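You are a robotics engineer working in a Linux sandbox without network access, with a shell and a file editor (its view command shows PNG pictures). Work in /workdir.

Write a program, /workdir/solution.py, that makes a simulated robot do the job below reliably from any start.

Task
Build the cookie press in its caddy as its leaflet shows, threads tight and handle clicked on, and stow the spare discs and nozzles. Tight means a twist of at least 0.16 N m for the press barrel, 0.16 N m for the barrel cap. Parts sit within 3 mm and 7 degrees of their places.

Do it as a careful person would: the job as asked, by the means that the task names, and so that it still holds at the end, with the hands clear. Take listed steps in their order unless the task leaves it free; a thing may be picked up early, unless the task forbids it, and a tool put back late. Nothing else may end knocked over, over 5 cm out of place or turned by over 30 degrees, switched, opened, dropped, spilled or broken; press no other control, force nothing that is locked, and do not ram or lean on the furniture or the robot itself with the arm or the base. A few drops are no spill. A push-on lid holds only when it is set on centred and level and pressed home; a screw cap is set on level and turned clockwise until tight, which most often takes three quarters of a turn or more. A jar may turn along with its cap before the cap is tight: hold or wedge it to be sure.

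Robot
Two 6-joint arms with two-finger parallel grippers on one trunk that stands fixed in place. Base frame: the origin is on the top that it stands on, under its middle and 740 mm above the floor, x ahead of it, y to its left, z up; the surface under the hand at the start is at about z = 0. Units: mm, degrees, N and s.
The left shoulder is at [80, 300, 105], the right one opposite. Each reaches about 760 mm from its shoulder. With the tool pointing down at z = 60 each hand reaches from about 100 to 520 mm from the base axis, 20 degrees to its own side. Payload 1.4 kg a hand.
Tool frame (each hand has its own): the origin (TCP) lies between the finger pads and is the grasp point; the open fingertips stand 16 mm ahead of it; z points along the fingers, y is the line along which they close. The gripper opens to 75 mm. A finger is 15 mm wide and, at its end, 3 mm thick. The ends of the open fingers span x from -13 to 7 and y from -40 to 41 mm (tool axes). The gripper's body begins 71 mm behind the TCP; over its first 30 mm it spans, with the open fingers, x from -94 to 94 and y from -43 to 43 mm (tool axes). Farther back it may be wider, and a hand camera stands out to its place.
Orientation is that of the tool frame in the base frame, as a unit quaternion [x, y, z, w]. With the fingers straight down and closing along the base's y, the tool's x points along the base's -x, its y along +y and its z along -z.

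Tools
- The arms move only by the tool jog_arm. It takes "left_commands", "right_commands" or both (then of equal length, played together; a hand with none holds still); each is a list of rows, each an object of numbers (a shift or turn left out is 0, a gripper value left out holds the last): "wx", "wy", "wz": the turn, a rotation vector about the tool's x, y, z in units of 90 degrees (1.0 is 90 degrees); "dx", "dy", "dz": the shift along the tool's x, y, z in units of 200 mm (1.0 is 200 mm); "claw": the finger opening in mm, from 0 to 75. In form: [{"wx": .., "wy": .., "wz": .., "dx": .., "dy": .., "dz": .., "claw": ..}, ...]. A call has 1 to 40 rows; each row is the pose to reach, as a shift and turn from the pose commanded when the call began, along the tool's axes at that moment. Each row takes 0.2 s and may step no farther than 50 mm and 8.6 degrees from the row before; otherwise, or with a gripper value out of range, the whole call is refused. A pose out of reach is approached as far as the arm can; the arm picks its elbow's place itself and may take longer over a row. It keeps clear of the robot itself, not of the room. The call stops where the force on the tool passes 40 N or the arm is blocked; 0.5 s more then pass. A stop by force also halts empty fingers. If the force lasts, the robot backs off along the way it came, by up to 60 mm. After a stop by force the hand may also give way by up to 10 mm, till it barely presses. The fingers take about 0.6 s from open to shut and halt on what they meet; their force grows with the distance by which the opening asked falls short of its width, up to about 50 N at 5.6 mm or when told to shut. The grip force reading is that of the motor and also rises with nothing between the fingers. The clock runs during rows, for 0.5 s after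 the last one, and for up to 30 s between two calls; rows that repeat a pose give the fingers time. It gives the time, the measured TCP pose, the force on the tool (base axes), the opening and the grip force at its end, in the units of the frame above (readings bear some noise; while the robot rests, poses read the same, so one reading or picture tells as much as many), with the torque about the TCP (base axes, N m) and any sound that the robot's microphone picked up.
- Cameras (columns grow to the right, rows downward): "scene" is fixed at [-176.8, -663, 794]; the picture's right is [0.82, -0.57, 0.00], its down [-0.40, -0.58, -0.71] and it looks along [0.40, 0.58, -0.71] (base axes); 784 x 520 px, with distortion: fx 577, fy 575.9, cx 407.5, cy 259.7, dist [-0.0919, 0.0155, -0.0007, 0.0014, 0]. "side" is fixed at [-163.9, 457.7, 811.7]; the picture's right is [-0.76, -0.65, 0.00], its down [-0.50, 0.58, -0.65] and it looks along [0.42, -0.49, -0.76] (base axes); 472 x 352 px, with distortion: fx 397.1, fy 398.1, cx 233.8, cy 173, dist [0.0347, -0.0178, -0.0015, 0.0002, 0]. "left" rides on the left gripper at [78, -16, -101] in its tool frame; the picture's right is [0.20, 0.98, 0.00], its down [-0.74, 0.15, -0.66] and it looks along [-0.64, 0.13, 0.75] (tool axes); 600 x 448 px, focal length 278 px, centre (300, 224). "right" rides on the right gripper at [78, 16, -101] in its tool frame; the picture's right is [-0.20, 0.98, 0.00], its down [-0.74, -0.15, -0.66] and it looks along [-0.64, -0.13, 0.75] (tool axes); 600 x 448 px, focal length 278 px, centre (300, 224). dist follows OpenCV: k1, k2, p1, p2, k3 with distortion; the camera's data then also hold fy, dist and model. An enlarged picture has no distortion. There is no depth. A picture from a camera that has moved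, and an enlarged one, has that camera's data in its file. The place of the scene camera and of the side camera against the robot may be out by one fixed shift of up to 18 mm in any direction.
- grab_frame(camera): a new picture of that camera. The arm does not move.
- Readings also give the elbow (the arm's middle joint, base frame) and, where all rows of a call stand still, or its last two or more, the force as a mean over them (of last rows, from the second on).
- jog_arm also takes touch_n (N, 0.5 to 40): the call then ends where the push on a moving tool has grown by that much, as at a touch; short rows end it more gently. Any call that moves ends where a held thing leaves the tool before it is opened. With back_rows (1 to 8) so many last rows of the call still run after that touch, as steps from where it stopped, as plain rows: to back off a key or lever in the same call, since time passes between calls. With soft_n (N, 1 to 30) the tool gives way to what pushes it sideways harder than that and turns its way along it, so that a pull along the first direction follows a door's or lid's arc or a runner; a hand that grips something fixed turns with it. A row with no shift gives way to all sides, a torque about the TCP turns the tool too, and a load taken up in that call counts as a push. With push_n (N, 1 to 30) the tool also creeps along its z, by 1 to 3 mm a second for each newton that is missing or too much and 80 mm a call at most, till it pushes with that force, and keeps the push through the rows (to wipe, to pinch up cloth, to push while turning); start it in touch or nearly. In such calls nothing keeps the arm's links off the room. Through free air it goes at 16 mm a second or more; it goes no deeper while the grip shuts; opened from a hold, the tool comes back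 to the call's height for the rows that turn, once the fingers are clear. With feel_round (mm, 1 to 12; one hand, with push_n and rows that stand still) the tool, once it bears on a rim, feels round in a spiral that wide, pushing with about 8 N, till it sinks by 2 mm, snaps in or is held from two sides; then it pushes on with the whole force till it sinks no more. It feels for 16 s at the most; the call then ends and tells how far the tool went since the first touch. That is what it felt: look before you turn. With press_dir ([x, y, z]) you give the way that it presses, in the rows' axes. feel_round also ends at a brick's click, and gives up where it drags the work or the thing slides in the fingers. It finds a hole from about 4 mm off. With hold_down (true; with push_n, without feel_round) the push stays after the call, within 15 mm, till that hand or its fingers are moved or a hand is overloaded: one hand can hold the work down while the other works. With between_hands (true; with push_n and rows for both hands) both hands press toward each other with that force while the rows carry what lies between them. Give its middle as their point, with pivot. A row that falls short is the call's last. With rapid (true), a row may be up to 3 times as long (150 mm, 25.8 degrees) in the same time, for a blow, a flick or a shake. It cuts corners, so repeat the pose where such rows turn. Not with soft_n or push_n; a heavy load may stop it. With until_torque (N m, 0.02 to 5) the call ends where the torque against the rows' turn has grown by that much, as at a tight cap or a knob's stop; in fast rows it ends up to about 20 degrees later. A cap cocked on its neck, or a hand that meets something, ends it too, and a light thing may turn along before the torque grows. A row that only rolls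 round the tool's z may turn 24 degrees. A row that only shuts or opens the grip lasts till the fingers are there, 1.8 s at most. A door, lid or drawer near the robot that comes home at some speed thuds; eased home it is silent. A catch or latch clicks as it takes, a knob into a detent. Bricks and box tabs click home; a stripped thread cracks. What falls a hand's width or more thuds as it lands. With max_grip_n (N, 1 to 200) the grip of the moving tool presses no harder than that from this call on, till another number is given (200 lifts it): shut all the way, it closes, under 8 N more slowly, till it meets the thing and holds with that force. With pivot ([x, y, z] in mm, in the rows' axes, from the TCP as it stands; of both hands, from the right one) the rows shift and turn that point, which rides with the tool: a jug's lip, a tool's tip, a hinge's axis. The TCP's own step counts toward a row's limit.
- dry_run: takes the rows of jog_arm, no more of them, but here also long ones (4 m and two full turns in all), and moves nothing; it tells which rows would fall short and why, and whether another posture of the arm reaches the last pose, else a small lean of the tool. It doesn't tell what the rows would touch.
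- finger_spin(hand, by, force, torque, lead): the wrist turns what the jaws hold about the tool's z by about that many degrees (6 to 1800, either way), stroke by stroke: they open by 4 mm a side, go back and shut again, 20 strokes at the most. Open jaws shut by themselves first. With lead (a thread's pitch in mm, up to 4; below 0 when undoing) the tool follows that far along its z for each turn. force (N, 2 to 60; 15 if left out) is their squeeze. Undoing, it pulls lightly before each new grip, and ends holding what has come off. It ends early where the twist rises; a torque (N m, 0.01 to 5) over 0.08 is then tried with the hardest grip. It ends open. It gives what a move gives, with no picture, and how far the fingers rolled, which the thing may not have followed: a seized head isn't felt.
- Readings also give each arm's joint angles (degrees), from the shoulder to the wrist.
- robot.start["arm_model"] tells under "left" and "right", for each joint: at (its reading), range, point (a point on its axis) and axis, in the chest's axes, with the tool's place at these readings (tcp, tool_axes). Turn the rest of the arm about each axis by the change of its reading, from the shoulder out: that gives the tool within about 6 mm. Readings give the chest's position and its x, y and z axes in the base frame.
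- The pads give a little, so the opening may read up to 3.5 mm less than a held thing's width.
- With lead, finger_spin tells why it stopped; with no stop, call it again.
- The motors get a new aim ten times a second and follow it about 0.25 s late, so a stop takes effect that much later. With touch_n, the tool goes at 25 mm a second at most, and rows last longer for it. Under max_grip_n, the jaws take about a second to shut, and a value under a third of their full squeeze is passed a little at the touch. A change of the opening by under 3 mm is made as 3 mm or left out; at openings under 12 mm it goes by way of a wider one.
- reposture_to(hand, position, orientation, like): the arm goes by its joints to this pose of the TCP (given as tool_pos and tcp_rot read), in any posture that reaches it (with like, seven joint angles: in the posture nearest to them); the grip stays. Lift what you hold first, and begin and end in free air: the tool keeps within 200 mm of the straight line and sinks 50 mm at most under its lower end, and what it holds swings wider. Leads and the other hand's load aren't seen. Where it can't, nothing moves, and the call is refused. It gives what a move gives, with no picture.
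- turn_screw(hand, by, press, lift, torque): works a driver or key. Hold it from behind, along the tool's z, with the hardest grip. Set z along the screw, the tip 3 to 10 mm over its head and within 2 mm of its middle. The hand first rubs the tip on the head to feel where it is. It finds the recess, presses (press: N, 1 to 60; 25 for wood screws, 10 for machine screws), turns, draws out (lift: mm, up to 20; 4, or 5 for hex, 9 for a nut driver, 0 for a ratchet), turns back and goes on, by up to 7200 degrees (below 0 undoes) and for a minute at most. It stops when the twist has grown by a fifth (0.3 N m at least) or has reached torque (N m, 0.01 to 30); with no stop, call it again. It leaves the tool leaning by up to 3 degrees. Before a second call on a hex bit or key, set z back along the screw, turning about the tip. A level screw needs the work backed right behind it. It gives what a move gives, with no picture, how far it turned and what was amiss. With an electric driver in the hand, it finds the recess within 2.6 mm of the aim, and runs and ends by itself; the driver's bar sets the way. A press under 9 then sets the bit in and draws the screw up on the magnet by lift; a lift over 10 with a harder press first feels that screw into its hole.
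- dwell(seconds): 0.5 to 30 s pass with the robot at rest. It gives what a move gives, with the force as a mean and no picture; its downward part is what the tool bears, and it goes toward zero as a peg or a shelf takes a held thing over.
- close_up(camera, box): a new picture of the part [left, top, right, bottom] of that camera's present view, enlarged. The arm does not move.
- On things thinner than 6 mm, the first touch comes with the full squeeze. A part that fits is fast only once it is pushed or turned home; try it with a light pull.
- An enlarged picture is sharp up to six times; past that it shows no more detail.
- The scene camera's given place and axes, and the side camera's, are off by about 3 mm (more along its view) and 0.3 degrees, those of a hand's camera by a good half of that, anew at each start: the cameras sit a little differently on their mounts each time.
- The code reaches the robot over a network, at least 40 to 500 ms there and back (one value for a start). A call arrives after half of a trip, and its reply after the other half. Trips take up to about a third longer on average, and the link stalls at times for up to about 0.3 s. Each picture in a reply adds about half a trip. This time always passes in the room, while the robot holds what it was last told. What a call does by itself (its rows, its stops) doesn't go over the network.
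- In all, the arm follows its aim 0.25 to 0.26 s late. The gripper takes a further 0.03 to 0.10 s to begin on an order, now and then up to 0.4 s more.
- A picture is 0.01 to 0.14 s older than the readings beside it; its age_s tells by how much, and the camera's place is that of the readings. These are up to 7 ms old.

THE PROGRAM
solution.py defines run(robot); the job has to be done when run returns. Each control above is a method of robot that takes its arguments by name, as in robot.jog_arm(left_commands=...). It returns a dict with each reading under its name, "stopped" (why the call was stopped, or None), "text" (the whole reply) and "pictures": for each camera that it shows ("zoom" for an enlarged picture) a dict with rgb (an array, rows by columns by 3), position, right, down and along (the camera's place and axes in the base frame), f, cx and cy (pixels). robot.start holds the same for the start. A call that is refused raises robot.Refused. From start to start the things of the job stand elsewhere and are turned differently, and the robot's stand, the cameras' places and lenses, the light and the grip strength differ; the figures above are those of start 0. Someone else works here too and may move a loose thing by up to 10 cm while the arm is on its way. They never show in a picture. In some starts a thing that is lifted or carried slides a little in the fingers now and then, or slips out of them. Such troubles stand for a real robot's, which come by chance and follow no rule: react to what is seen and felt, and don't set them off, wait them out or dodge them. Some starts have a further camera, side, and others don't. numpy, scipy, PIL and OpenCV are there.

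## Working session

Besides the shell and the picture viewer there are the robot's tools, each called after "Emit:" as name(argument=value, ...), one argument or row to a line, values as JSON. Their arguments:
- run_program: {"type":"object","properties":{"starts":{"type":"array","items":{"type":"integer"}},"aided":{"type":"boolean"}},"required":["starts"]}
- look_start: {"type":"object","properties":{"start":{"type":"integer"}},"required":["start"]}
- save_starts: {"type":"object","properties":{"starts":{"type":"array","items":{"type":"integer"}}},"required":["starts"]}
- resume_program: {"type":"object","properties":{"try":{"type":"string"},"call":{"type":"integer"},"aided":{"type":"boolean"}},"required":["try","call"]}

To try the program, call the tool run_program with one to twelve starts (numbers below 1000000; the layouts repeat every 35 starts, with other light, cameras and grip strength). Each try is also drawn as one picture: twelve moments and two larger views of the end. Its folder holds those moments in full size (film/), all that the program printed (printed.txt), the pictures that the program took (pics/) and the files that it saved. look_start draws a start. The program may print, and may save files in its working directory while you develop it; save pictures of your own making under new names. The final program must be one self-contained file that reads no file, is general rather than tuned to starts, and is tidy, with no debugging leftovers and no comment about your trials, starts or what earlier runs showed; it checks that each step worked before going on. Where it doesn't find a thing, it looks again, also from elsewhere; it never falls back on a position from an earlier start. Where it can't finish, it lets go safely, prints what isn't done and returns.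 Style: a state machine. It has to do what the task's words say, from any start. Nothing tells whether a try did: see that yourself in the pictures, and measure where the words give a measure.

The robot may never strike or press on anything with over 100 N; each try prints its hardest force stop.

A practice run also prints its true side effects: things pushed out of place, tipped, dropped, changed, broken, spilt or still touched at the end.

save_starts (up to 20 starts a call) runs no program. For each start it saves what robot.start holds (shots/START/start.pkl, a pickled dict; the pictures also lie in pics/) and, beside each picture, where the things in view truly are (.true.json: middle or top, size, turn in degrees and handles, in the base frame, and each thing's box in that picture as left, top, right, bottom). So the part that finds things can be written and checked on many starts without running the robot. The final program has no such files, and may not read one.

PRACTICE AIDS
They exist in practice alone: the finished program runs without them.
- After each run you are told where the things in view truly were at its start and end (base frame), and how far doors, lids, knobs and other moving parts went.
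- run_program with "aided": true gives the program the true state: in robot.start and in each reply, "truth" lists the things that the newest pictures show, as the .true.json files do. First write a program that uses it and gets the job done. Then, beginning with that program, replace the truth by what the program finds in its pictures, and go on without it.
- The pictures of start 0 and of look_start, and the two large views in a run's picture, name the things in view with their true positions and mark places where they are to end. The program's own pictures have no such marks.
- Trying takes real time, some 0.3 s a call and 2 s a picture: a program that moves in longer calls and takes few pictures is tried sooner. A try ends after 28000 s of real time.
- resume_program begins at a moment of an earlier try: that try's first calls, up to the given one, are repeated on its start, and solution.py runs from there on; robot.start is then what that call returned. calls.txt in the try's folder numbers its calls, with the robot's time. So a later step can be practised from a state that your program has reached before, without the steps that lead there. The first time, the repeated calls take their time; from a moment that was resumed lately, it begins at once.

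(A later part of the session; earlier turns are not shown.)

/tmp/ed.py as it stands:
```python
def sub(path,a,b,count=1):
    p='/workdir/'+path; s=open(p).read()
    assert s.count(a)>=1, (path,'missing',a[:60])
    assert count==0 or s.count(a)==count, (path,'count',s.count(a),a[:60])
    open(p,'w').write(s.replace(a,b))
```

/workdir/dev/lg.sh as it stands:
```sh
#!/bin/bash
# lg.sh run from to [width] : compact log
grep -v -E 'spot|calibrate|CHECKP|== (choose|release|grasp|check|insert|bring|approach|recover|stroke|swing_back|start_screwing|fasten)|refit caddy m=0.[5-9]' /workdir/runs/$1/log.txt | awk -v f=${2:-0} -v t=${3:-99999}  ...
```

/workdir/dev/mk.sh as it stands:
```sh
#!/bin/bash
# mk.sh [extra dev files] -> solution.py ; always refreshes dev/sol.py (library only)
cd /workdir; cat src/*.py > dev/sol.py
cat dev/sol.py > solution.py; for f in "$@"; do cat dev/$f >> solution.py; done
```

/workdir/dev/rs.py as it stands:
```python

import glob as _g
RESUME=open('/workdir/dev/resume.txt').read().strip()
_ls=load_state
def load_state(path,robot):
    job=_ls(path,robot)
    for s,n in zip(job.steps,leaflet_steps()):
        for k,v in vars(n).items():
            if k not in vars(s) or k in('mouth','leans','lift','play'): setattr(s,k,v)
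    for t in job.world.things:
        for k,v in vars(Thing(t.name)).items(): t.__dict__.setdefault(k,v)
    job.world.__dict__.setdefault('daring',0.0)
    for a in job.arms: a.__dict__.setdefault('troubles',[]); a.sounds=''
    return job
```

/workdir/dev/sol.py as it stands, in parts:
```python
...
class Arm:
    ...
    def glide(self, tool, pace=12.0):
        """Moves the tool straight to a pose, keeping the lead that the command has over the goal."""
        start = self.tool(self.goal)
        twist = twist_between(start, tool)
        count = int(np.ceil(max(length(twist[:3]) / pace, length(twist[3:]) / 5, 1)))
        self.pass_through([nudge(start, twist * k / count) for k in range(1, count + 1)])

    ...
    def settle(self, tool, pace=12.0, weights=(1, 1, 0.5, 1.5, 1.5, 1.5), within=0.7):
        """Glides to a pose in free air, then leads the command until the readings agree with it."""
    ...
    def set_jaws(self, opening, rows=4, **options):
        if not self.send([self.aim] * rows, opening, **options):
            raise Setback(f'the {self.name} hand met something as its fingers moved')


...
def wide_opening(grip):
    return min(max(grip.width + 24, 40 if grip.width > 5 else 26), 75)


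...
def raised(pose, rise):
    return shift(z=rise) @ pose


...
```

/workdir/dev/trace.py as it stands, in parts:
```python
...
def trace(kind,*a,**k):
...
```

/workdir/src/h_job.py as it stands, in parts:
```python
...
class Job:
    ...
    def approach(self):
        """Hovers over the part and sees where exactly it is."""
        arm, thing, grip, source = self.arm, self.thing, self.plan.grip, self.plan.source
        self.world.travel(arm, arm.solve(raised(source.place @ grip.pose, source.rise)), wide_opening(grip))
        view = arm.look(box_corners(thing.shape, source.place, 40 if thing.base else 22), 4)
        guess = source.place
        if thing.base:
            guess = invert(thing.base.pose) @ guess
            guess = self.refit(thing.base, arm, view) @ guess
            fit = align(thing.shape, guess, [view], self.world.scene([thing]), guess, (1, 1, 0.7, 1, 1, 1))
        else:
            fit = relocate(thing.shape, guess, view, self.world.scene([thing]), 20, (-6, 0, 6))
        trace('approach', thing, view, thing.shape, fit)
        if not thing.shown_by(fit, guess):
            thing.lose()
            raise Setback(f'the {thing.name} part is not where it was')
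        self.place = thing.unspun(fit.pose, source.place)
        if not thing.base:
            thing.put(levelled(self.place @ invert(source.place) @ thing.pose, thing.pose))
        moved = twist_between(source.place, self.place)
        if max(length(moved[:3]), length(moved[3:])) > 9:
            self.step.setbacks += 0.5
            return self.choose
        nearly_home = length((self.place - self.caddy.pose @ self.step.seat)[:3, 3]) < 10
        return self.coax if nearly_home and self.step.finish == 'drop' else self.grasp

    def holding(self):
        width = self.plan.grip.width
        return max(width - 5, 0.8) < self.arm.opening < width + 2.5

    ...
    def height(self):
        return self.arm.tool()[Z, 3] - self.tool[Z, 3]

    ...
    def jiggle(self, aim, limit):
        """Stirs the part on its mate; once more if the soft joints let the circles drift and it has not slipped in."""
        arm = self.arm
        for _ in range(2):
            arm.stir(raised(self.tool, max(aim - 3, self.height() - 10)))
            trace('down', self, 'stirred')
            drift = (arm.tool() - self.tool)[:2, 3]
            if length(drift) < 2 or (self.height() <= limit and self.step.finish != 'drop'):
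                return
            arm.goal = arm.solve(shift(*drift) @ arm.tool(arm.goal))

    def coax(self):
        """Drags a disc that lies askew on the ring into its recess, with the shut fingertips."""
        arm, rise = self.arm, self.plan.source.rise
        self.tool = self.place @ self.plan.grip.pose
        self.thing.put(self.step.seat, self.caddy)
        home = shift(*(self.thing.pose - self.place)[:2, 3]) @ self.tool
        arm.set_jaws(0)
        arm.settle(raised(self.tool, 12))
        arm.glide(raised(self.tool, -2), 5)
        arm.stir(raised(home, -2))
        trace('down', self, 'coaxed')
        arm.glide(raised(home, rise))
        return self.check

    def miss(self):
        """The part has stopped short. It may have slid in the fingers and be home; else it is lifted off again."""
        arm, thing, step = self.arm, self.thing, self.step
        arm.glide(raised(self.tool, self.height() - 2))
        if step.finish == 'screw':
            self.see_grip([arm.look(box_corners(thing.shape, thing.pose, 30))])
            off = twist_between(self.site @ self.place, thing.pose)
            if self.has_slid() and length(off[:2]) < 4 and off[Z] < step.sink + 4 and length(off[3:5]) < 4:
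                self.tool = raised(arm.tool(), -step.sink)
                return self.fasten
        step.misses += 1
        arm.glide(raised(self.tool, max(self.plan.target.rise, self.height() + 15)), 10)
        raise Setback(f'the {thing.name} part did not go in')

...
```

```bash
cd /workdir; export OMP_NUM_THREADS=1; cat > /tmp/e4.py <<'EOF'
exec(open('/tmp/ed.py').read())
s=open('/workdir/src/h_job.py').read()
a=s.index("    def coax(self):"); b=s.index("    def miss(self):")
open('/workdir/src/h_job.py','w').write(s[:a]+s[b:])
sub('src/h_job.py',"return self.coax if","return self.feel if")
sub('src/h_job.py',"""    def holding(self):
""","""    def feel(self):
        \"\"\"Feels for the top of a disc that lies askew on the ring, as only a sliver of it can be gripped.\"\"\"
        arm, grip = self.arm, self.plan.grip
        self.tool = self.place @ grip.pose
        arm.set_jaws(0)
        arm.settle(raised(self.tool, 12))
        arm.glide(raised(self.tool, -2), 5)
        trace('down', self, 'felt')
        self.place = raised(self.place, self.height() - 1.6)
        arm.glide(raised(self.tool, 16))
        arm.set_jaws(wide_opening(grip))
        return self.grasp

    def holding(self):
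""")
EOF
python /tmp/e4.py; cat > dev/until.py <<'EOF'

def UNTIL(job):
    last=open('/workdir/dev/until.txt').read().strip()
    names=[s.name for s in job.steps]; job.steps=job.steps[:len(names)-names[::-1].index(last)]
EOF
echo red > dev/until.txt; dev/mk.sh ck.py trace.py rs.py until.py; dev/lg.sh 033_start15 576 900 | grep -v -E "down|stroke" | head -50
```

```text
576 [65] approach red m=0.70 moved [-0.2 -0.2 -1 ] err [-0.5 0.2 -2.6] tilt 4 incaddy [3 0 43]
576 == coax red
585 [67] check red m=0.73 off [-0.8 -2.3 2.2 -4.3 -0.2 0 ] err [-0.8 0.7 0.2] tilt 4 incaddy [3 0 43]
587 [69] check red m=0.65 off [-0.4 -2.5 0.2 -0.2 -3.3 0 ] err [-0.4 0.5 -1.8] tilt 4 incaddy [3 0 43]
589 [70] refit caddy m=0.49 moved [-0.1 -5.1 -0.8 -0.1 -0.2 -0.5] 
589 [71] check red m=0.74 off [-0.7 -1.9 1.7 -4.6 0.2 0 ] err [-0.7 1.1 -0.3] tilt 4 incaddy [3 0 43]
589 !! the red part is not in its place
591 plan red right lean 0 final 43 from [297.6 -128.4 42.7]
593 [73] approach red m=0.72 moved [0 -0.6 -1.1] err [-0.7 0.5 -1.4] tilt 4 incaddy [3 0 43]
593 == coax red
601 [75] check red m=0.59 off [-0.9 0.4 1.4 -0.7 -0.3 0 ] err [-0.9 0.4 1.4] tilt 0 incaddy [0 0 41]
601 plan barrel right lean -45 stop [410 -157.8 0 ] 117 from [438.3 11.2 27.5]
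603 [76] approach barrel m=0.74 moved [-0.7 -1.1 1.9] err [1.5 -0.1 1 ] tilt 93 incaddy [-75 127 25]
614 grasp 41.4 [-0.2 -0.5 -1.6 -0.2 0.2 0 ]
617 [77] in hand barrel m=0.71 moved [1.1 6.1 -0.3 3.1 -0.9 0 ] err [-1.6 2.5 1.2] tilt 2 incaddy [34 112 132]
628 plan barrel right lean 10 final 17 from [410 -157.8 0 ]
630 [78] approach barrel m=0.71 moved [6.3 -7.3 -3.8] err [1.6 0.1 -4.3] tilt 0 incaddy [39 118 63]
630 plan barrel right lean 10 final 17 from [416.3 -165.1 0 ]
632 [79] approach barrel m=0.69 moved [0.1 -1.6 -3.8] err [1.5 -1.6 -4.3] tilt 0 incaddy [39 118 63]
640 grasp 41.8 [0.1 -0.1 -1.3 0.1 0.2 0.2]
643 [81] in hand barrel m=0.73 moved [-0.8 -0.4 3.4 0.2 0.3 0 ] err [-2 0.6 -0.4] tilt 1 incaddy [3 1 174]
692 [84] check barrel m=0.71 off [-0.4 0.4 -1.3 -0.6 0 0 ] err [-0.4 1.1 -0.8] tilt 0 incaddy [0 0 95]
692 plan plunger right lean 40 final 39 from [130.8 -432.8 0 ]
694 [85] approach plunger m=0.85 moved [-5.1 0 -1.2] err [-8.6 2.2 -1.2] tilt 0 incaddy [312 -161 80]
701 grasp 8.6 [1.1 0.7 1 -0.3 -0.4 -0.1]
703 == witness plunger
708 [88] in hand plunger m=0.81 moved [3.8 -0.6 -0.4 -0.3 1 0 ] err [0.9 -0.1 1.4] tilt 2 incaddy [4 3 255]
727 [90] check plunger m=0.80 off [0.3 0.7 0.4 0 0.1 0 ] err [0.4 -0.2 0.4] tilt 0 incaddy [-1 0 123]
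727 plan cap right lean 20 final 29 from [406.6 -252.9 0 ]
729 [91] approach cap m=0.06 moved [26.8 9.6 0 ] err [5.4 -61.1 0 ] tilt 0 incaddy [55 130 9]
729 !! the cap part is not where it was
730 == seek cap
734 plan cap right lean 20 final 34 from [427 -181.3 0 ]
737 [93] approach cap m=0.75 moved [-0.5 0.7 -0.7] err [-1.6 1.6 -0.7] tilt 0 incaddy [55 130 9]
746 grasp 51.1 [-0.1 0.3 -0.8 0.1 0.1 0 ]
749 [95] in hand cap m=0.67 moved [0.3 -0.2 0.5 -0.2 -0.2 0 ] err [-1.4 0.3 -1.2] tilt 1 incaddy [4 1 234]
796 [98] check cap m=0.77 off [0 -0.4 -0.4 0.2 -0.3 0 ] err [0 -0.4 -0.4] tilt 0 incaddy [0 0 155]
796 plan handle left lean 40 final 28 from [123.7 -116 0 ]
799 [99] approach handle m=0.60 moved [-0.7 0.5 -2.9] err [-0.6 -0.7 -3.4] tilt 0 incaddy [-7 -175 14]
807 grasp 33.8 [-0.3 0.1 -1.4 0.2 0 0.1]
810 [101] in hand handle m=0.55 moved [1.1 -1.5 0.9 -1.3 -0.1 0 ] err [1.5 -1.6 -2.5] tilt 2 incaddy [-1 -3 242]
810 [102] slid handle m=0.55 moved [1.2 -1.7 0.9 -1.6 -0.1 0 ] err [1.6 -1.8 -2.6] tilt 2 incaddy [-1 -3 242]
819 == press handle
829 [105] check handle m=0.67 off [0.4 -0.9 -1.2 -1.3 -0.9 0 ] err [1.2 -0.6 -1.4] tilt 0 incaddy [0 -1 205]
831 !! The press is built and the spare parts are stowed.
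831 clock 04:36:58 rss 302
```

Emit:
resume_program(
  try="032_start15",
  call=447,
  aided=true,
)

```text
start 15: the program ran to its end; ended at 1016 s after 34 calls; force stops 0; side effects: none; picture: runs/034_start15/film.png
truly, at the start (base frame, mm): cookie press caddy middle [300.0, -120.0, 14.0], turned -90.0 degrees; six-sided foot ring middle [238.0, -418.0, 14.0], turned 113.0 degrees; red pattern disc middle [345.0, 158.0, 18.0], turned -77.0 degrees; green pattern disc middle [445.0, 150.0, 26.0], turned -77.0 degrees; blue pattern disc middle [387.0, 197.0, 26.0], turned -77.0 degrees; yellow pattern disc middle [401.0, 139.0, 26.0], turned -77.0 degrees; purple pattern disc middle [431.0, 208.0, 26.0], turned -77.0 degrees; plunger middle [139.0, -432.0, 80.0], turned -32.0 degrees; icing nozzle middle [260.0, 236.0, 20.0], turned 83.0 degrees; icing nozzle middle [214.0, -118.0, 20.0], turned -74.0 degrees; icing nozzle middle [95.0, 97.0, 20.0], turned -78.0 degrees; icing nozzle middle [367.0, 318.0, 20.0], turned -133.0 degrees; press barrel middle [427.0, -45.0, 25.0], turned -99.0 degrees; barrel cap middle [411.0, -247.0, 9.0], turned 65.0 degrees; plunger handle middle [125.0, -113.0, 14.0], turned 173.0 degrees; drilled rail middle [350.0, 390.0, 12.0], turned 0.0 degrees
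truly, at the end (base frame, mm): cookie press caddy middle [300.0, -120.0, 14.0], turned -90.0 degrees; six-sided foot ring middle [300.0, -120.0, 28.0], turned 149.0 degrees; red pattern disc middle [300.0, -120.0, 41.0], turned -101.0 degrees; green pattern disc middle [323.0, -2.0, 34.0], turned -89.0 degrees; blue pattern disc middle [324.0, -58.0, 34.0], turned -90.0 degrees; yellow pattern disc middle [279.0, -4.0, 34.0], turned -90.0 degrees; purple pattern disc middle [280.0, -57.0, 34.0], turned 90.0 degrees; plunger middle [139.0, -432.0, 80.0], turned -32.0 degrees; icing nozzle middle [324.0, -234.0, 34.0], turned 8.0 degrees; icing nozzle middle [324.0, -186.0, 34.0], turned -104.0 degrees; icing nozzle middle [279.0, -186.0, 34.0], turned -144.0 degrees; icing nozzle middle [278.0, -234.0, 34.0], turned 112.0 degrees; press barrel middle [427.0, -45.0, 25.0], turned -99.0 degrees; barrel cap middle [411.0, -247.0, 9.0], turned 65.0 degrees; plunger handle middle [125.0, -113.0, 14.0], turned 173.0 degrees; square post middle [370.0, 470.0, 93.0], turned -90.0 degrees
The press is built and the spare parts are stowed.
```

```bash
cd /workdir; dev/lg.sh 034_start15 440 580 | head -20; dev/lg.sh 032_start16 0 700 | grep -B4 -A6 'was stopped' | head -40;  dev/lg.sh 032_start13 0 700 | grep -B8 -A6 'did not go' | head -40
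```

```text
447 plan red right lean 0 final 43 from [298.8 -127.3 41.4]
450 [1] approach red m=0.66 moved [-0.2 0.3 -1.3] err [0.2 0.3 -2.9] tilt 5 incaddy [3 0 43]
450 == feel red
454 down felt [0.3 0.9 5 0.3 -0.5 0 ] [2.7 0.6 8.4] 
463 grasp 41.0 [-1.4 1.7 -0.8 0.8 0.3 0 ]
466 [2] refit caddy m=0.45 moved [0.7 -0.6 -1.3 0.5 -0.1 0 ] 
466 [3] in hand red m=0.45 moved [1.7 -1 -0.8 0.5 0.5 0 ] err [-0.9 -0.5 -0.1] tilt 4 incaddy [0 2 64]
466 [4] slid red m=0.47 moved [2.4 -0.8 -1.6 1.3 -0.9 -0.1] err [-0.3 -0.2 -0.8] tilt 4 incaddy [0 2 64]
469 [5] refit caddy m=0.49 moved [-0.3 0.4 -1.2 0.4 -0.1 0.1] 
474 down -5.0 [-0.7 -0.1 3.6 0.1 -0.1 0.2] [-0.3 1.8 5.9] 
475 down stirred [-0.6 -1 3 -0.1 -0.7 0.1] [-0.4 1.5 5.3] 
479 [7] check red m=0.69 off [-0.3 0.4 0.4 0 -0.7 0 ] err [-0.3 0.4 0.4] tilt 0 incaddy [0 0 41]
481 !! The press is built and the spare parts are stowed.
481 clock 04:42:26 rss 263
383 == set_down barrel
393 plan barrel right lean 20 final 26 from [200 57.8 0 ]
396 [98] approach barrel m=0.74 moved [-2.2 1.5 -1.8] err [-1.9 0.2 -2.3] tilt 0 incaddy [-78.3 -152.7 63 ]
407 grasp 41.0 [0.2 -0.3 -1.4 -0.3 -0.1 0.3]
408 !! the right arm was stopped
408 !! stopped: stopped in row 7 (right hand): the held thing left the tool; the commanded pose is now the measured one None
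410 == seek barrel
413 plan barrel right lean 20 final 33 from [196 59.5 0 ]
415 [100] approach barrel m=0.74 moved [-0.4 0.3 -1.9] err [-1.8 -0.9 -2.4] tilt 0 incaddy [-78.9 -154.9 63 ]
425 grasp 41.6 [-0.2 0.3 -1.9 -0.3 0.3 0.2]
428 [102] in hand barrel m=0.72 moved [-1.3 -0.7 1 -0.9 2.6 0 ] err [2.9 0.9 -1.2] tilt 1 incaddy [-2 -0.4 171 ]
302 plan ring right lean 0 final 13 from [373.1 -398.3 0 ]
305 [80] approach ring m=0.66 moved [-3.6 -0.1 -0.4] err [0.5 -0.8 -0.4] tilt 0 incaddy [406.5 93.9 14 ]
315 grasp 50.9 [-0.4 0 -0.4 0.1 0.2 0 ]
318 [82] in hand ring m=0.51 moved [-0.2 -0.4 0.8 0.2 0 -0.3] err [-0.9 -0.9 -0.8] tilt 0 incaddy [0.1 4 64 ]
318 [83] slid ring m=0.51 moved [-0.2 -0.4 0.8 0.2 0 -0.3] err [-0.9 -0.9 -0.7] tilt 0 incaddy [0.1 4 64 ]
328 down -5.0 [0.5 2.1 8.6 0.4 -0.2 -0.1] [2 1.8 8.1] 
329 down stirred [0.6 1.9 8.8 0.5 -0.2 -0.4] [-0.8 0 3.5] 
329 == miss ring
331 !! the ring part did not go in
332 == replan ring
333 == witness ring
337 [86] refit caddy m=0.43 moved [1 1.3 0.6 0.1 0.2 -0.2] 
338 [87] in hand ring m=0.55 moved [-0.3 1.1 0.3 0.1 0.3 -0.1] err [-0.1 -0.1 0 ] tilt 1 incaddy [-0.1 -2 59 ]
338 [88] slid ring m=0.55 moved [-0.3 1.1 0.3 0.1 0.2 -0.1] err [-0.1 -0.1 0 ] tilt 1 incaddy [-0.1 -2 59 ]
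345 down -5.0 [-0.3 0.5 0.3 -0.2 0.1 0 ] [0.2 -1.7 3.9] 
```

```bash
cd /workdir; sed -i 's/if length(drift) < 2 or/if length(drift) < 1.5 or/' src/h_job.py; dev/mk.sh ck.py trace.py; python -c "import ast;ast.parse(open('solution.py').read())"; rm -f runs/03[01]_start*/ck_*
```

```text
(no output)
```

Emit:
run_program(
  starts=[17,18,20,21,22,23,25,26],
  aided=true,
)

```text
start 17: the program ran to its end; ended at 1331 s after 609 calls; force stops 0; side effects: none; picture: runs/035_start17/film.png
truly, at the start (base frame, mm): cookie press caddy middle [256.0, 36.0, 14.0], turned 177.0 degrees; six-sided foot ring middle [248.0, -146.0, 14.0], turned 146.0 degrees; red pattern disc middle [355.0, 250.0, 18.0], turned -94.0 degrees; green pattern disc middle [447.0, 212.0, 26.0], turned -94.0 degrees; blue pattern disc middle [407.0, 275.0, 26.0], turned -94.0 degrees; yellow pattern disc middle [402.0, 215.0, 26.0], turned -94.0 degrees; purple pattern disc middle [452.0, 272.0, 26.0], turned -94.0 degrees; plunger middle [383.0, -311.0, 80.0], turned -5.0 degrees; icing nozzle middle [557.0, 283.0, 20.0], turned -8.0 degrees; icing nozzle middle [439.0, 365.0, 20.0], turned -155.0 degrees; icing nozzle middle [144.0, 256.0, 20.0], turned -102.0 degrees; icing nozzle middle [175.0, 180.0, 20.0], turned -141.0 degrees; press barrel middle [384.0, -170.0, 25.0], turned 145.0 degrees; barrel cap middle [114.0, -170.0, 9.0], turned -175.0 degrees; plunger handle middle [259.0, -315.0, 14.0], turned 97.0 degrees; disc drainer middle [400.0, 247.0, 10.0], turned -94.0 degrees
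truly, at the end (base frame, mm): cookie press caddy middle [256.0, 36.0, 14.0], turned 177.0 degrees; six-sided foot ring middle [257.0, 36.0, 28.0], turned 176.0 degrees; red pattern disc middle [257.0, 36.0, 41.0], turned -144.0 degrees; green pattern disc middle [372.0, 7.0, 34.0], turned 178.0 degrees; blue pattern disc middle [317.0, 9.0, 34.0], turned 177.0 degrees; yellow pattern disc middle [374.0, 51.0, 34.0], turned 178.0 degrees; purple pattern disc middle [321.0, 53.0, 34.0], turned 177.0 degrees; plunger middle [257.0, 36.0, 123.0], turned 55.0 degrees; icing nozzle middle [144.0, 64.0, 34.0], turned -76.0 degrees; icing nozzle middle [141.0, 18.0, 34.0], turned 115.0 degrees; icing nozzle middle [191.0, 62.0, 34.0], turned -124.0 degrees; icing nozzle middle [189.0, 16.0, 34.0], turned 164.0 degrees; press barrel middle [257.0, 36.0, 95.0], turned -121.0 degrees; barrel cap middle [257.0, 36.0, 155.0], turned -167.0 degrees; plunger handle middle [257.0, 36.0, 205.0], turned 179.0 degrees; disc drainer middle [399.0, 247.0, 10.0], turned -94.0 degrees
Setback: the cap part did not go in
The press is built and the spare parts are stowed.

start 18: the program ran to its end; ended at 1216 s after 575 calls; force stops 0; side effects: none; picture: runs/035_start18/film.png
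truly, at the start (base frame, mm): cookie press caddy middle [242.0, 36.0, 14.0], turned 166.0 degrees; six-sided foot ring middle [223.0, -282.0, 14.0], turned -124.0 degrees; red pattern disc middle [354.0, 330.0, 18.0], turned -95.0 degrees; green pattern disc middle [446.0, 290.0, 26.0], turned -95.0 degrees; blue pattern disc middle [406.0, 354.0, 26.0], turned -95.0 degrees; yellow pattern disc middle [401.0, 294.0, 26.0], turned -95.0 degrees; purple pattern disc middle [450.0, 350.0, 26.0], turned -95.0 degrees; plunger middle [308.0, 218.0, 80.0], turned -115.0 degrees; icing nozzle middle [155.0, 191.0, 20.0], turned 79.0 degrees; icing nozzle middle [413.0, 164.0, 20.0], turned 145.0 degrees; icing nozzle middle [548.0, 312.0, 20.0], turned -148.0 degrees; icing nozzle middle [222.0, 296.0, 20.0], turned 171.0 degrees; press barrel middle [514.0, -289.0, 25.0], turned -133.0 degrees; barrel cap middle [237.0, -161.0, 9.0], turned -61.0 degrees; plunger handle middle [323.0, -226.0, 14.0], turned 76.0 degrees; disc drainer middle [398.0, 326.0, 10.0], turned -95.0 degrees
truly, at the end (base frame, mm): cookie press caddy middle [242.0, 36.0, 14.0], turned 166.0 degrees; six-sided foot ring middle [242.0, 36.0, 28.0], turned -15.0 degrees; red pattern disc middle [242.0, 35.0, 41.0], turned -162.0 degrees; green pattern disc middle [349.0, -15.0, 34.0], turned 167.0 degrees; blue pattern disc middle [297.0, -3.0, 34.0], turned 166.0 degrees; yellow pattern disc middle [360.0, 28.0, 34.0], turned 166.0 degrees; purple pattern disc middle [307.0, 40.0, 34.0], turned 167.0 degrees; plunger middle [242.0, 35.0, 123.0], turned -157.0 degrees; icing nozzle middle [172.0, 29.0, 34.0], turned 30.0 degrees; icing nozzle middle [125.0, 40.0, 34.0], turned 94.0 degrees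; icing nozzle middle [136.0, 85.0, 34.0], turned 139.0 degrees; icing nozzle middle [183.0, 73.0, 34.0], turned 106.0 degrees; press barrel middle [242.0, 36.0, 95.0], turned 155.0 degrees; barrel cap middle [242.0, 36.0, 155.0], turned -56.0 degrees; plunger handle middle [242.0, 35.0, 205.0], turned 116.0 degrees; disc drainer middle [398.0, 326.0, 10.0], turned -95.0 degrees
The press is built and the spare parts are stowed.

start 20: the program ran to its end; ended at 1168 s after 628 calls; force stops 0; side effects: none; picture: runs/035_start20/film.png
truly, at the start (base frame, mm): cookie press caddy middle [344.0, -201.0, 14.0], turned -87.0 degrees; six-sided foot ring middle [464.0, -262.0, 14.0], turned 168.0 degrees; red pattern disc middle [349.0, 55.0, 18.0], turned -100.0 degrees; green pattern disc middle [437.0, 7.0, 26.0], turned -100.0 degrees; blue pattern disc middle [403.0, 74.0, 26.0], turned -100.0 degrees; yellow pattern disc middle [393.0, 15.0, 26.0], turned -100.0 degrees; purple pattern disc middle [448.0, 66.0, 26.0], turned -100.0 degrees; plunger middle [269.0, -458.0, 80.0], turned 69.0 degrees; icing nozzle middle [237.0, -42.0, 20.0], turned 82.0 degrees; icing nozzle middle [191.0, -205.0, 20.0], turned -14.0 degrees; icing nozzle middle [210.0, 181.0, 20.0], turned 155.0 degrees; icing nozzle middle [441.0, 173.0, 20.0], turned -61.0 degrees; press barrel middle [388.0, -489.0, 25.0], turned 48.0 degrees; barrel cap middle [66.0, -468.0, 9.0], turned -145.0 degrees; plunger handle middle [234.0, -353.0, 14.0], turned -137.0 degrees; square post middle [370.0, 370.0, 93.0], turned -90.0 degrees
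truly, at the end (base frame, mm): cookie press caddy middle [344.0, -201.0, 14.0], turned -87.0 degrees; six-sided foot ring middle [344.0, -201.0, 28.0], turned -88.0 degrees; red pattern disc middle [343.0, -201.0, 41.0], turned 128.0 degrees; green pattern disc middle [361.0, -80.0, 34.0], turned 93.0 degrees; blue pattern disc middle [365.0, -137.0, 34.0], turned 95.0 degrees; yellow pattern disc middle [318.0, -84.0, 34.0], turned -87.0 degrees; purple pattern disc middle [320.0, -136.0, 34.0], turned -87.0 degrees; plunger middle [344.0, -200.0, 123.0], turned 120.0 degrees; icing nozzle middle [326.0, -268.0, 34.0], turned 34.0 degrees; icing nozzle middle [372.0, -266.0, 34.0], turned -20.0 degrees; icing nozzle middle [329.0, -316.0, 34.0], turned 92.0 degrees; icing nozzle middle [374.0, -313.0, 34.0], turned -103.0 degrees; press barrel middle [344.0, -201.0, 95.0], turned -147.0 degrees; barrel cap middle [344.0, -201.0, 155.0], turned 11.0 degrees; plunger handle middle [344.0, -200.0, 205.0], turned -54.0 degrees; square post middle [370.0, 370.0, 93.0], turned -90.0 degrees
Setback: the green part did not go in
Setback: the fingers did not get round the blue part
Setback: the fingers did not get round the red part
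The press is built and the spare parts are stowed.

start 21: the program ran to its end; ended at 1298 s after 679 calls; force stops 0; side effects: none; picture: runs/035_start21/film.png
truly, at the start (base frame, mm): cookie press caddy middle [343.0, 63.0, 14.0], turned 1.0 degrees; six-sided foot ring middle [376.0, 227.0, 14.0], turned 42.0 degrees; red pattern disc middle [334.0, 416.0, 18.0], turned -93.0 degrees; green pattern disc middle [427.0, 379.0, 26.0], turned -93.0 degrees; blue pattern disc middle [386.0, 441.0, 26.0], turned -93.0 degrees; yellow pattern disc middle [382.0, 381.0, 26.0], turned -93.0 degrees; purple pattern disc middle [431.0, 439.0, 26.0], turned -93.0 degrees; plunger middle [235.0, -62.0, 80.0], turned -11.0 degrees; icing nozzle middle [259.0, 415.0, 20.0], turned 65.0 degrees; icing nozzle middle [259.0, 244.0, 20.0], turned 99.0 degrees; icing nozzle middle [468.0, 260.0, 20.0], turned -16.0 degrees; icing nozzle middle [390.0, 153.0, 20.0], turned -38.0 degrees; press barrel middle [134.0, -119.0, 25.0], turned 125.0 degrees; barrel cap middle [430.0, -222.0, 9.0], turned 164.0 degrees; plunger handle middle [394.0, -53.0, 14.0], turned -148.0 degrees; disc drainer middle [379.0, 413.0, 10.0], turned -93.0 degrees
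truly, at the end (base frame, mm): cookie press caddy middle [343.0, 63.0, 14.0], turned 1.0 degrees; six-sided foot ring middle [343.0, 63.0, 28.0], turned 0.0 degrees; red pattern disc middle [342.0, 62.0, 41.0], turned -149.0 degrees; green pattern disc middle [223.0, 85.0, 34.0], turned -179.0 degrees; blue pattern disc middle [277.0, 86.0, 34.0], turned -179.0 degrees; yellow pattern disc middle [224.0, 41.0, 34.0], turned -179.0 degrees; purple pattern disc middle [277.0, 43.0, 34.0], turned -179.0 degrees; plunger middle [343.0, 63.0, 123.0], turned 6.0 degrees; icing nozzle middle [457.0, 42.0, 34.0], turned -23.0 degrees; icing nozzle middle [456.0, 88.0, 34.0], turned -164.0 degrees; icing nozzle middle [409.0, 41.0, 34.0], turned -22.0 degrees; icing nozzle middle [408.0, 87.0, 34.0], turned 4.0 degrees; press barrel middle [343.0, 63.0, 95.0], turned 152.0 degrees; barrel cap middle [343.0, 63.0, 155.0], turned 179.0 degrees; plunger handle middle [343.0, 63.0, 205.0], turned -148.0 degrees; pot ring middle [273.0, -488.0, 9.0], turned -90.0 degrees
Setback: the yellow part did not go in
Setback: the yellow part did not go in
Setback: the yellow part did not go in
Setback: the cap part is not where it was
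The press is built and the spare parts are stowed.

start 22: the program ran to its end; ended at 1211 s after 597 calls; force stops 0; side effects: none; picture: runs/035_start22/film.png
truly, at the start (base frame, mm): cookie press caddy middle [233.0, -56.0, 14.0], turned -88.0 degrees; six-sided foot ring middle [100.0, -158.0, 14.0], turned -88.0 degrees; red pattern disc middle [316.0, 210.0, 18.0], turned -105.0 degrees; green pattern disc middle [400.0, 156.0, 26.0], turned -105.0 degrees; blue pattern disc middle [371.0, 225.0, 26.0], turned -105.0 degrees; yellow pattern disc middle [356.0, 167.0, 26.0], turned -105.0 degrees; purple pattern disc middle [415.0, 214.0, 26.0], turned -105.0 degrees; plunger middle [377.0, -289.0, 80.0], turned -137.0 degrees; icing nozzle middle [230.0, 235.0, 20.0], turned -139.0 degrees; icing nozzle middle [42.0, 113.0, 20.0], turned 130.0 degrees; icing nozzle middle [120.0, -16.0, 20.0], turned -141.0 degrees; icing nozzle middle [418.0, 26.0, 20.0], turned 39.0 degrees; press barrel middle [365.0, -121.0, 25.0], turned 131.0 degrees; barrel cap middle [181.0, -301.0, 9.0], turned -144.0 degrees; plunger handle middle [347.0, -429.0, 14.0], turned 179.0 degrees; disc drainer middle [359.0, 199.0, 10.0], turned -105.0 degrees
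truly, at the end (base frame, mm): cookie press caddy middle [233.0, -56.0, 14.0], turned -88.0 degrees; six-sided foot ring middle [232.0, -56.0, 28.0], turned -149.0 degrees; red pattern disc middle [233.0, -56.0, 41.0], turned -149.0 degrees; green pattern disc middle [252.0, 64.0, 34.0], turned 92.0 degrees; blue pattern disc middle [254.0, 10.0, 34.0], turned 93.0 degrees; yellow pattern disc middle [208.0, 63.0, 34.0], turned 93.0 degrees; purple pattern disc middle [210.0, 9.0, 34.0], turned 92.0 degrees; plunger middle [232.0, -56.0, 123.0], turned -82.0 degrees; icing nozzle middle [261.0, -170.0, 34.0], turned 58.0 degrees; icing nozzle middle [214.0, -123.0, 34.0], turned 174.0 degrees; icing nozzle middle [259.0, -122.0, 34.0], turned 178.0 degrees; icing nozzle middle [216.0, -171.0, 34.0], turned -28.0 degrees; press barrel middle [232.0, -56.0, 95.0], turned -119.0 degrees; barrel cap middle [232.0, -56.0, 155.0], turned -41.0 degrees; plunger handle middle [232.0, -56.0, 205.0], turned -102.0 degrees; square post middle [320.0, 520.0, 93.0], turned -90.0 degrees
Setback: the left arm has no free way
Setback: there is no way to take the nozzle part to its place
Setback: there is no way to take the nozzle part to its place
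Setback: there is no way to take the nozzle part to its place
Setback: there is no way to take the nozzle part to its place
The press is built and the spare parts are stowed.

start 23: the program ran to its end; ended at 1479 s after 664 calls; force stops 0; side effects: none; picture: runs/035_start23/film.png
truly, at the start (base frame, mm): cookie press caddy middle [291.0, -208.0, 14.0], turned -88.0 degrees; six-sided foot ring middle [156.0, -294.0, 14.0], turned 162.0 degrees; red pattern disc middle [348.0, 42.0, 18.0], turned -66.0 degrees; green pattern disc middle [448.0, 52.0, 26.0], turned -66.0 degrees; blue pattern disc middle [382.0, 88.0, 26.0], turned -66.0 degrees; yellow pattern disc middle [407.0, 33.0, 26.0], turned -66.0 degrees; purple pattern disc middle [423.0, 106.0, 26.0], turned -66.0 degrees; plunger middle [310.0, -442.0, 80.0], turned -172.0 degrees; icing nozzle middle [392.0, 194.0, 20.0], turned 172.0 degrees; icing nozzle middle [228.0, 224.0, 20.0], turned 155.0 degrees; icing nozzle middle [207.0, -172.0, 20.0], turned 173.0 degrees; icing nozzle middle [398.0, -198.0, 20.0], turned -7.0 degrees; press barrel middle [436.0, -350.0, 25.0], turned -7.0 degrees; barrel cap middle [371.0, -534.0, 9.0], turned 105.0 degrees; plunger handle middle [110.0, -464.0, 14.0], turned -154.0 degrees; square post middle [370.0, 370.0, 93.0], turned -90.0 degrees
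truly, at the end (base frame, mm): cookie press caddy middle [291.0, -208.0, 14.0], turned -88.0 degrees; six-sided foot ring middle [291.0, -208.0, 28.0], turned 151.0 degrees; red pattern disc middle [291.0, -208.0, 41.0], turned -28.0 degrees; green pattern disc middle [310.0, -91.0, 34.0], turned -88.0 degrees; blue pattern disc middle [312.0, -142.0, 34.0], turned 92.0 degrees; yellow pattern disc middle [266.0, -91.0, 34.0], turned 92.0 degrees; purple pattern disc middle [268.0, -144.0, 34.0], turned 92.0 degrees; plunger middle [291.0, -208.0, 123.0], turned -119.0 degrees; icing nozzle middle [319.0, -322.0, 34.0], turned 172.0 degrees; icing nozzle middle [273.0, -323.0, 34.0], turned 55.0 degrees; icing nozzle middle [271.0, -275.0, 34.0], turned 143.0 degrees; icing nozzle middle [318.0, -273.0, 34.0], turned -19.0 degrees; press barrel middle [291.0, -208.0, 95.0], turned -138.0 degrees; barrel cap middle [291.0, -208.0, 155.0], turned 166.0 degrees; plunger handle middle [291.0, -208.0, 205.0], turned -21.0 degrees; square post middle [370.0, 370.0, 93.0], turned -90.0 degrees
Setback: the nozzle part is not where it was
Setback: the nozzle part is not where it was
Setback: there is no way to take the nozzle part to its place
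Setback: there is no way to take the nozzle part to its place
Setback: there is no way to take the nozzle part to its place
Setback: there is no way to take the ring part to its place
Setback: there is no way to take the ring part to its place
The press is built and the spare parts are stowed.

start 25: the program ran to its end; ended at 1119 s after 597 calls; force stops 0; side effects: none; picture: runs/035_start25/film.png
truly, at the start (base frame, mm): cookie press caddy middle [228.0, 85.0, 14.0], turned 13.0 degrees; six-sided foot ring middle [177.0, -229.0, 14.0], turned 171.0 degrees; red pattern disc middle [323.0, 308.0, 18.0], turned -84.0 degrees; green pattern disc middle [420.0, 286.0, 26.0], turned -84.0 degrees; blue pattern disc middle [370.0, 341.0, 26.0], turned -84.0 degrees; yellow pattern disc middle [376.0, 282.0, 26.0], turned -84.0 degrees; purple pattern disc middle [415.0, 346.0, 26.0], turned -84.0 degrees; plunger middle [364.0, -407.0, 80.0], turned -26.0 degrees; icing nozzle middle [558.0, 261.0, 20.0], turned -167.0 degrees; icing nozzle middle [226.0, 481.0, 20.0], turned -87.0 degrees; icing nozzle middle [194.0, 275.0, 20.0], turned 117.0 degrees; icing nozzle middle [225.0, 228.0, 20.0], turned -77.0 degrees; press barrel middle [459.0, -281.0, 25.0], turned 139.0 degrees; barrel cap middle [295.0, -138.0, 9.0], turned -131.0 degrees; plunger handle middle [282.0, -330.0, 14.0], turned 98.0 degrees; disc drainer middle [368.0, 313.0, 10.0], turned -84.0 degrees
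truly, at the end (base frame, mm): cookie press caddy middle [228.0, 85.0, 14.0], turned 13.0 degrees; six-sided foot ring middle [228.0, 85.0, 28.0], turned 72.0 degrees; red pattern disc middle [228.0, 85.0, 41.0], turned -143.0 degrees; green pattern disc middle [107.0, 82.0, 34.0], turned -167.0 degrees; blue pattern disc middle [162.0, 94.0, 34.0], turned -167.0 degrees; yellow pattern disc middle [117.0, 39.0, 34.0], turned 13.0 degrees; purple pattern disc middle [169.0, 51.0, 34.0], turned 13.0 degrees; plunger middle [227.0, 85.0, 123.0], turned 76.0 degrees; icing nozzle middle [334.0, 134.0, 34.0], turned -164.0 degrees; icing nozzle middle [344.0, 89.0, 34.0], turned 20.0 degrees; icing nozzle middle [298.0, 78.0, 34.0], turned 44.0 degrees; icing nozzle middle [287.0, 123.0, 34.0], turned -96.0 degrees; press barrel middle [228.0, 85.0, 95.0], turned -28.0 degrees; barrel cap middle [228.0, 85.0, 155.0], turned -119.0 degrees; plunger handle middle [228.0, 85.0, 205.0], turned -172.0 degrees; disc drainer middle [367.0, 313.0, 10.0], turned -84.0 degrees
Setback: there is no way to take the nozzle part to its place
Setback: there is no way to take the nozzle part to its place
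Setback: there is no way to take the nozzle part to its place
The press is built and the spare parts are stowed.

start 26: the program ran to its end; ended at 1447 s after 685 calls; force stops 0; side effects: none; picture: runs/035_start26/film.png
truly, at the start (base frame, mm): cookie press caddy middle [327.0, -127.0, 14.0], turned -5.0 degrees; six-sided foot ring middle [196.0, -295.0, 14.0], turned -56.0 degrees; red pattern disc middle [344.0, 157.0, 18.0], turned -101.0 degrees; green pattern disc middle [432.0, 108.0, 26.0], turned -101.0 degrees; blue pattern disc middle [399.0, 176.0, 26.0], turned -101.0 degrees; yellow pattern disc middle [387.0, 117.0, 26.0], turned -101.0 degrees; purple pattern disc middle [443.0, 167.0, 26.0], turned -101.0 degrees; plunger middle [290.0, -236.0, 80.0], turned 44.0 degrees; icing nozzle middle [282.0, 310.0, 20.0], turned 117.0 degrees; icing nozzle middle [324.0, 19.0, 20.0], turned 152.0 degrees; icing nozzle middle [123.0, 32.0, 20.0], turned 60.0 degrees; icing nozzle middle [271.0, 375.0, 20.0], turned -108.0 degrees; press barrel middle [346.0, -371.0, 25.0], turned -82.0 degrees; barrel cap middle [217.0, 86.0, 9.0], turned -106.0 degrees; plunger handle middle [235.0, -21.0, 14.0], turned 10.0 degrees; disc drainer middle [389.0, 149.0, 10.0], turned -101.0 degrees
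truly, at the end (base frame, mm): cookie press caddy middle [327.0, -127.0, 14.0], turned -5.0 degrees; six-sided foot ring middle [327.0, -127.0, 28.0], turned -6.0 degrees; red pattern disc middle [327.0, -127.0, 41.0], turned -135.0 degrees; green pattern disc middle [209.0, -93.0, 34.0], turned 175.0 degrees; blue pattern disc middle [264.0, -96.0, 34.0], turned 176.0 degrees; yellow pattern disc middle [206.0, -136.0, 34.0], turned 175.0 degrees; purple pattern disc middle [263.0, -142.0, 34.0], turned -5.0 degrees; plunger middle [326.0, -127.0, 123.0], turned 63.0 degrees; icing nozzle middle [443.0, -113.0, 34.0], turned 50.0 degrees; icing nozzle middle [395.0, -109.0, 34.0], turned 155.0 degrees; icing nozzle middle [391.0, -155.0, 34.0], turned 9.0 degrees; icing nozzle middle [438.0, -159.0, 34.0], turned 74.0 degrees; press barrel middle [327.0, -127.0, 95.0], turned -155.0 degrees; barrel cap middle [327.0, -127.0, 155.0], turned -144.0 degrees; plunger handle middle [326.0, -127.0, 205.0], turned -13.0 degrees; drilled rail middle [350.0, 490.0, 12.0], turned 0.0 degrees
Setback: the red part is not in its place
Setback: the red part is not in its place
Setback: the red part is not where it was
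The press is built and the spare parts are stowed.
```

```bash
cd /workdir; echo 17; dev/lg.sh 035_start17 0 900 | grep -v stroke | grep -B9 -A9 'did not go' | head -24; echo 20; dev/lg.sh 035_start20 0 900 | grep -B6 -A3 -E 'did not' | head -40; echo 26;  dev/lg.sh 035_start26 0 900 | grep -E ' red|down|grasp' | awk '/plan red/{f=1} /check red.*incaddy .-?0 -?0 41/{print; exit} f' | head -50
```

```text
17
499 [113] in hand cap m=0.83 moved [1.5 -1.4 1.2 -0.1 0.1 0 ] err [1 1.5 2.9] tilt 1 incaddy [-0.1 2 230 ]
508 down 47.0 [0.9 -0.1 46.7 0.6 0.1 -0.3] [0.6 -1 1 ] 
509 down 34.0 [-0.4 1.3 34.3 0.5 0.2 0 ] [0.3 -0.5 1 ] 
510 down 21.0 [-0.1 0.4 20.8 0.4 0.2 -0.1] [0.1 -0.4 -0.1] 
511 down 8.0 [2 -1.9 17.3 -0.9 -0.8 0 ] [-0.8 -0.4 2.9] 
512 down stirred [1.5 -2.1 17.1 -1.3 -1 0.1] [-1.7 1.6 3.4] 
513 down stirred [1.9 -1.4 16.9 -1.4 -1 0 ] [-0.1 1 2.8] 
513 == miss cap
515 [115] in hand cap m=0.83 moved [0.2 -0.2 -0.1 -0.1 -0.1 0 ] err [-4.6 0.6 2.2] tilt 0 incaddy [-1.8 -3.1 167 ]
516 !! the cap part did not go in
516 == replan cap
517 == witness cap
521 [117] refit caddy m=0.44 moved [-4.5 3.4 0.1 0.1 0.1 0 ] 
522 [118] in hand cap m=0.59 moved [4.9 0.2 -1.9 -0.6 0.4 0 ] err [-1.3 0.5 0.8] tilt 0 incaddy [-7.1 1.6 230 ]
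522 [119] slid cap m=0.59 moved [4.9 0.2 -1.9 -0.6 0.4 0 ] err [-1.3 0.5 0.8] tilt 0 incaddy [-7.1 1.6 230 ]
527 down 47.0 [-0.6 -0.2 46.4 -0.2 -0.1 -0.1] [0.2 -1.4 1.3] 
528 down 34.0 [0.2 0.2 34.5 -0.1 0.1 -0.1] [0.4 -1.1 0.9] 
529 down 21.0 [0.3 -0.1 22.3 -0.2 -0.1 -0.1] [0 0.2 -0.1] 
530 down 8.0 [0.5 -0.4 8.8 -0.3 -0.2 -0.2] [0.2 -1.1 0.8] 
20
87 grasp 3.1 [-0.3 0.7 0.7 -0.1 -0.1 0.1]
90 [28] in hand green m=0.37 moved [-0.6 -3.3 -0.6 -0.1 1.2 0.2] err [-0.6 -3.8 -1.3] tilt 89 incaddy [-117 22.2 66 ]
90 [29] slid green m=0.39 moved [-0.2 -10 -6.7 -18 -0.8 0.6] err [-0.2 -10.6 -7.4] tilt 89 incaddy [-117 22.2 66 ]
97 down 4.0 [0.9 0.2 12.4 0.2 -0.5 0 ] [0.5 1 4.3] 
98 down stirred [0.9 -0.2 12.2 0.3 -0.9 0 ] [-0.8 -0.7 4.7] 
98 == miss green
100 !! the green part did not go in
101 == replan green
102 == witness green
107 [33] in hand green m=0.73 moved [2.6 -3.6 0.5 -0.1 0.5 0.8] err [0.4 0 0.5] tilt 91 incaddy [-118.8 25.3 66 ]
114 down 4.0 [0.6 -0.9 6.3 0.3 0 -0.3] [-2.1 -1.4 -0.2] 
115 down -5.0 [0.5 -0.9 -0.4 0.3 0.2 -0.3] [-0.1 0.6 2.9] 
120 [35] check green m=0.77 off [-0.1 1.6 -0.8 0 -0.3 -1.3] err [0.7 -0.3 -0.8] tilt 90 incaddy [-119.9 23.3 34 ]
120 plan blue right lean 90 final 17 from [405 74.6 26 ]
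122 [36] refit drainer m=0.53 moved [1.8 -0.2 -0.9 0 0 -0.4] 
122 [37] approach blue m=0.57 moved [-0.2 -0.6 -1.3] err [4 -2.3 -1.3] tilt 90 incaddy [-271.5 73.3 26 ]
131 !! the fingers did not get round the blue part
132 plan blue left lean 90 final 21 from [407 74.3 26 ]
135 [38] refit drainer m=0.48 moved [-3.9 -0.9 0 1 0.1 -0.3] 
135 [39] approach blue m=0.55 moved [-0.3 -1.1 0.2] err [0 -3.7 0.2] tilt 90 incaddy [-271.5 73.3 26 ]
--
365 [94] slid ring m=0.46 moved [0 -0.1 -0.3 0.2 0.2 -0.1] err [-0.5 0 0.3] tilt 1 incaddy [2 0.9 58 ]
372 down -5.0 [0 0.5 -1.1 -0.1 -0.2 0.1] [1.6 1.1 5 ] 
376 [97] check ring m=0.55 off [-0.8 0.2 0.2 0.2 0.3 -0.3] err [-0.7 0.1 0.2] tilt 0 incaddy [0 0 28]
376 plan red right lean 0 final 49 from [352.2 53.1 18 ]
378 [98] refit drainer m=0.67 moved [-4.1 1.9 -0.5 0.1 -0.9 0.3] 
378 [99] approach red m=0.67 moved [-0.5 -0.1 -1.3] err [-0.1 1.7 -1.3] tilt 0 incaddy [-255.3 19.4 18 ]
389 !! the fingers did not get round the red part
390 plan red right lean 0 final 49 from [348 54.8 18 ]
392 [100] refit drainer m=0.49 moved [2.9 2.2 -0.1 -0.2 -0.2 0 ] 
392 [101] approach red m=0.65 moved [-0.5 0.3 -0.8] err [2.8 4.4 -0.8] tilt 0 incaddy [-255.3 19.4 18 ]
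26
326 plan red left lean 20 final 55 from [339 163.1 18 ]
329 [88] approach red m=0.72 moved [0.2 0.1 -1.4] err [1 0.2 -1.4] tilt 0 incaddy [-9.9 285.2 18 ]
336 grasp 38.1 [-0.1 0.1 -0.4 -0.2 0 0 ]
339 [90] in hand red m=0.56 moved [0.7 -0.3 0.6 0.7 0.6 0 ] err [1.6 -0.9 -2.4] tilt 0 incaddy [0.9 1.1 69 ]
339 [91] slid red m=0.56 moved [0.6 -0.1 0.8 0.9 0.7 0 ] err [1.5 -0.7 -2.2] tilt 0 incaddy [0.9 1.1 69 ]
348 down -5.0 [-0.9 -0.2 2.4 -0.2 -0.3 0 ] [0.5 -1 4.2] 
349 down stirred [0.1 -2.6 2.6 -1.2 -0.7 -0.3] [-1.3 2.2 3.1] 
350 down stirred [0.5 -2.2 2.5 -1.8 -0.6 -0.5] [-0.8 1.8 1 ] 
354 [94] check red m=0.00 off [0 0 0 0 0 0] err [4 -2 -2] tilt 7 incaddy [-4.2 1.6 43 ]
356 [96] check red m=0.41 off [-3.7 2.2 2.4 3.1 4 0 ] err [0.4 0.2 0.4] tilt 7 incaddy [-4.2 1.6 43 ]
358 [98] check red m=0.00 off [0 0 0 0 0 0] err [4 -2 -2] tilt 7 incaddy [-4.2 1.6 43 ]
358 !! the red part is not in its place
360 == seek red
390 [100] check red m=0.48 off [-4 2.7 0.6 -1.8 6.5 0 ] err [0 0.7 -1.4] tilt 7 incaddy [-4.2 1.6 43 ]
392 [102] check red m=0.43 off [-3.6 -0.4 -0.1 2 0.4 0 ] err [0.4 -2.3 -2.1] tilt 7 incaddy [-4.2 1.6 43 ]
394 [104] check red m=0.55 off [-3.1 -0.6 -1.3 -0.9 1.4 0 ] err [0.9 -2.5 -3.3] tilt 7 incaddy [-4.2 1.6 43 ]
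394 !! the red part is not in its place
396 plan red right lean 0 final 43 from [324.1 -124 39.7]
399 [106] approach red m=0.00 moved [0.1 0.2 -0.2] err [1 -2.3 -3.5] tilt 7 incaddy [-4.2 1.6 43 ]
399 !! the red part is not where it was
400 == seek red
429 plan red right lean 0 final 46 from [323.3 -124.5 39.7]
432 [109] approach red m=0.54 moved [0.7 0.8 0 ] err [1.5 -1.8 -3.3] tilt 7 incaddy [-4.2 1.6 43 ]
432 == feel red
436 down felt [-0.2 -0.4 6.5 0.3 -0.2 0 ] [1.7 0 6.9] 
449 grasp 37.8 [1.8 2 -0.3 0.5 -0.5 -0.1]
452 [111] in hand red m=0.41 moved [-1.2 0.2 2.5 -0.4 -1.2 0 ] err [1 -0.7 -0.4] tilt 13 incaddy [-4.3 3.6 66 ]
452 [112] slid red m=0.46 moved [-1.6 -0.3 6.1 -11.8 -20.7 0.1] err [0.6 -1.1 3.2] tilt 13 incaddy [-4.3 3.6 66 ]
458 down -5.0 [0.4 0.3 4.8 0.1 -0.4 -0.1] [2.1 0.8 7.7] 
459 down stirred [0.2 -0.2 5 1 -0.6 -0.1] [-2.1 -0.9 8.1] 
463 [115] check red m=0.75 off [-0.2 -0.6 -0.4 -0.2 0.2 0 ] err [0.8 0.4 -0.4] tilt 0 incaddy [-0.9 -1.1 41 ]
476 grasp 42.3 [-0.3 -0.1 -1.3 0.1 0.3 -0.1]
479 == set_down barrel
500 grasp 41.7 [-0.1 0.1 -1.2 0.1 0 0 ]
513 down 0.5 [0 0.1 6.1 0.2 -0.1 0.1] [1.4 0.8 3.4] 
559 grasp 8.7 [0.1 0 -0.9 0 0.1 -0.4]
574 down 105.0 [-0.1 0.6 105.7 0.1 -0.2 -0.1] [1.3 0.1 0.4] 
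575 down 92.0 [-0.5 0.3 92.6 0.1 -0.3 -0.1] [1.1 0.2 0.5] 
576 down 79.0 [0.3 -0.6 79.2 -0.1 -0.2 -0.3] [0.3 -0.2 0.3] 
577 down 66.0 [-0.1 -0.5 67 0 -0.3 -0.2] [1.1 1.5 0 ] 
578 down 53.0 [0.6 -0.3 52.8 0 -0.2 -0.2] [0 0.1 0.1] 
579 down 40.0 [0 -1 40.6 0 -0.3 -0.2] [0.9 1.3 1 ] 
580 down 27.0 [-0.5 -0.6 28.1 0 -0.3 0 ] [1 0.5 0.2] 
581 down 14.0 [-0.3 -0.5 14.6 0 -0.3 0 ] [0.2 0.9 0.1] 
582 down 1.0 [-0.3 -0.6 2.1 0 -0.3 0 ] [0.8 0.9 0.1] 
583 down -5.0 [-0.3 -0.4 1.7 0.4 -1 -0.1] [0.5 -0.3 3.1] 
599 grasp 51.9 [-0.3 1.2 0 0.1 -0.1 0 ]
608 down 47.0 [0.7 0.2 47.3 0 0.1 -0.1] [0.9 0 0.7] 
609 down 34.0 [0.1 -0.2 34.5 0 0 0.1] [1 -0.1 -0.1] 
610 down 21.0 [0.3 -1 21.6 0.1 0 -0.2] [0.6 0.5 0 ] 
```

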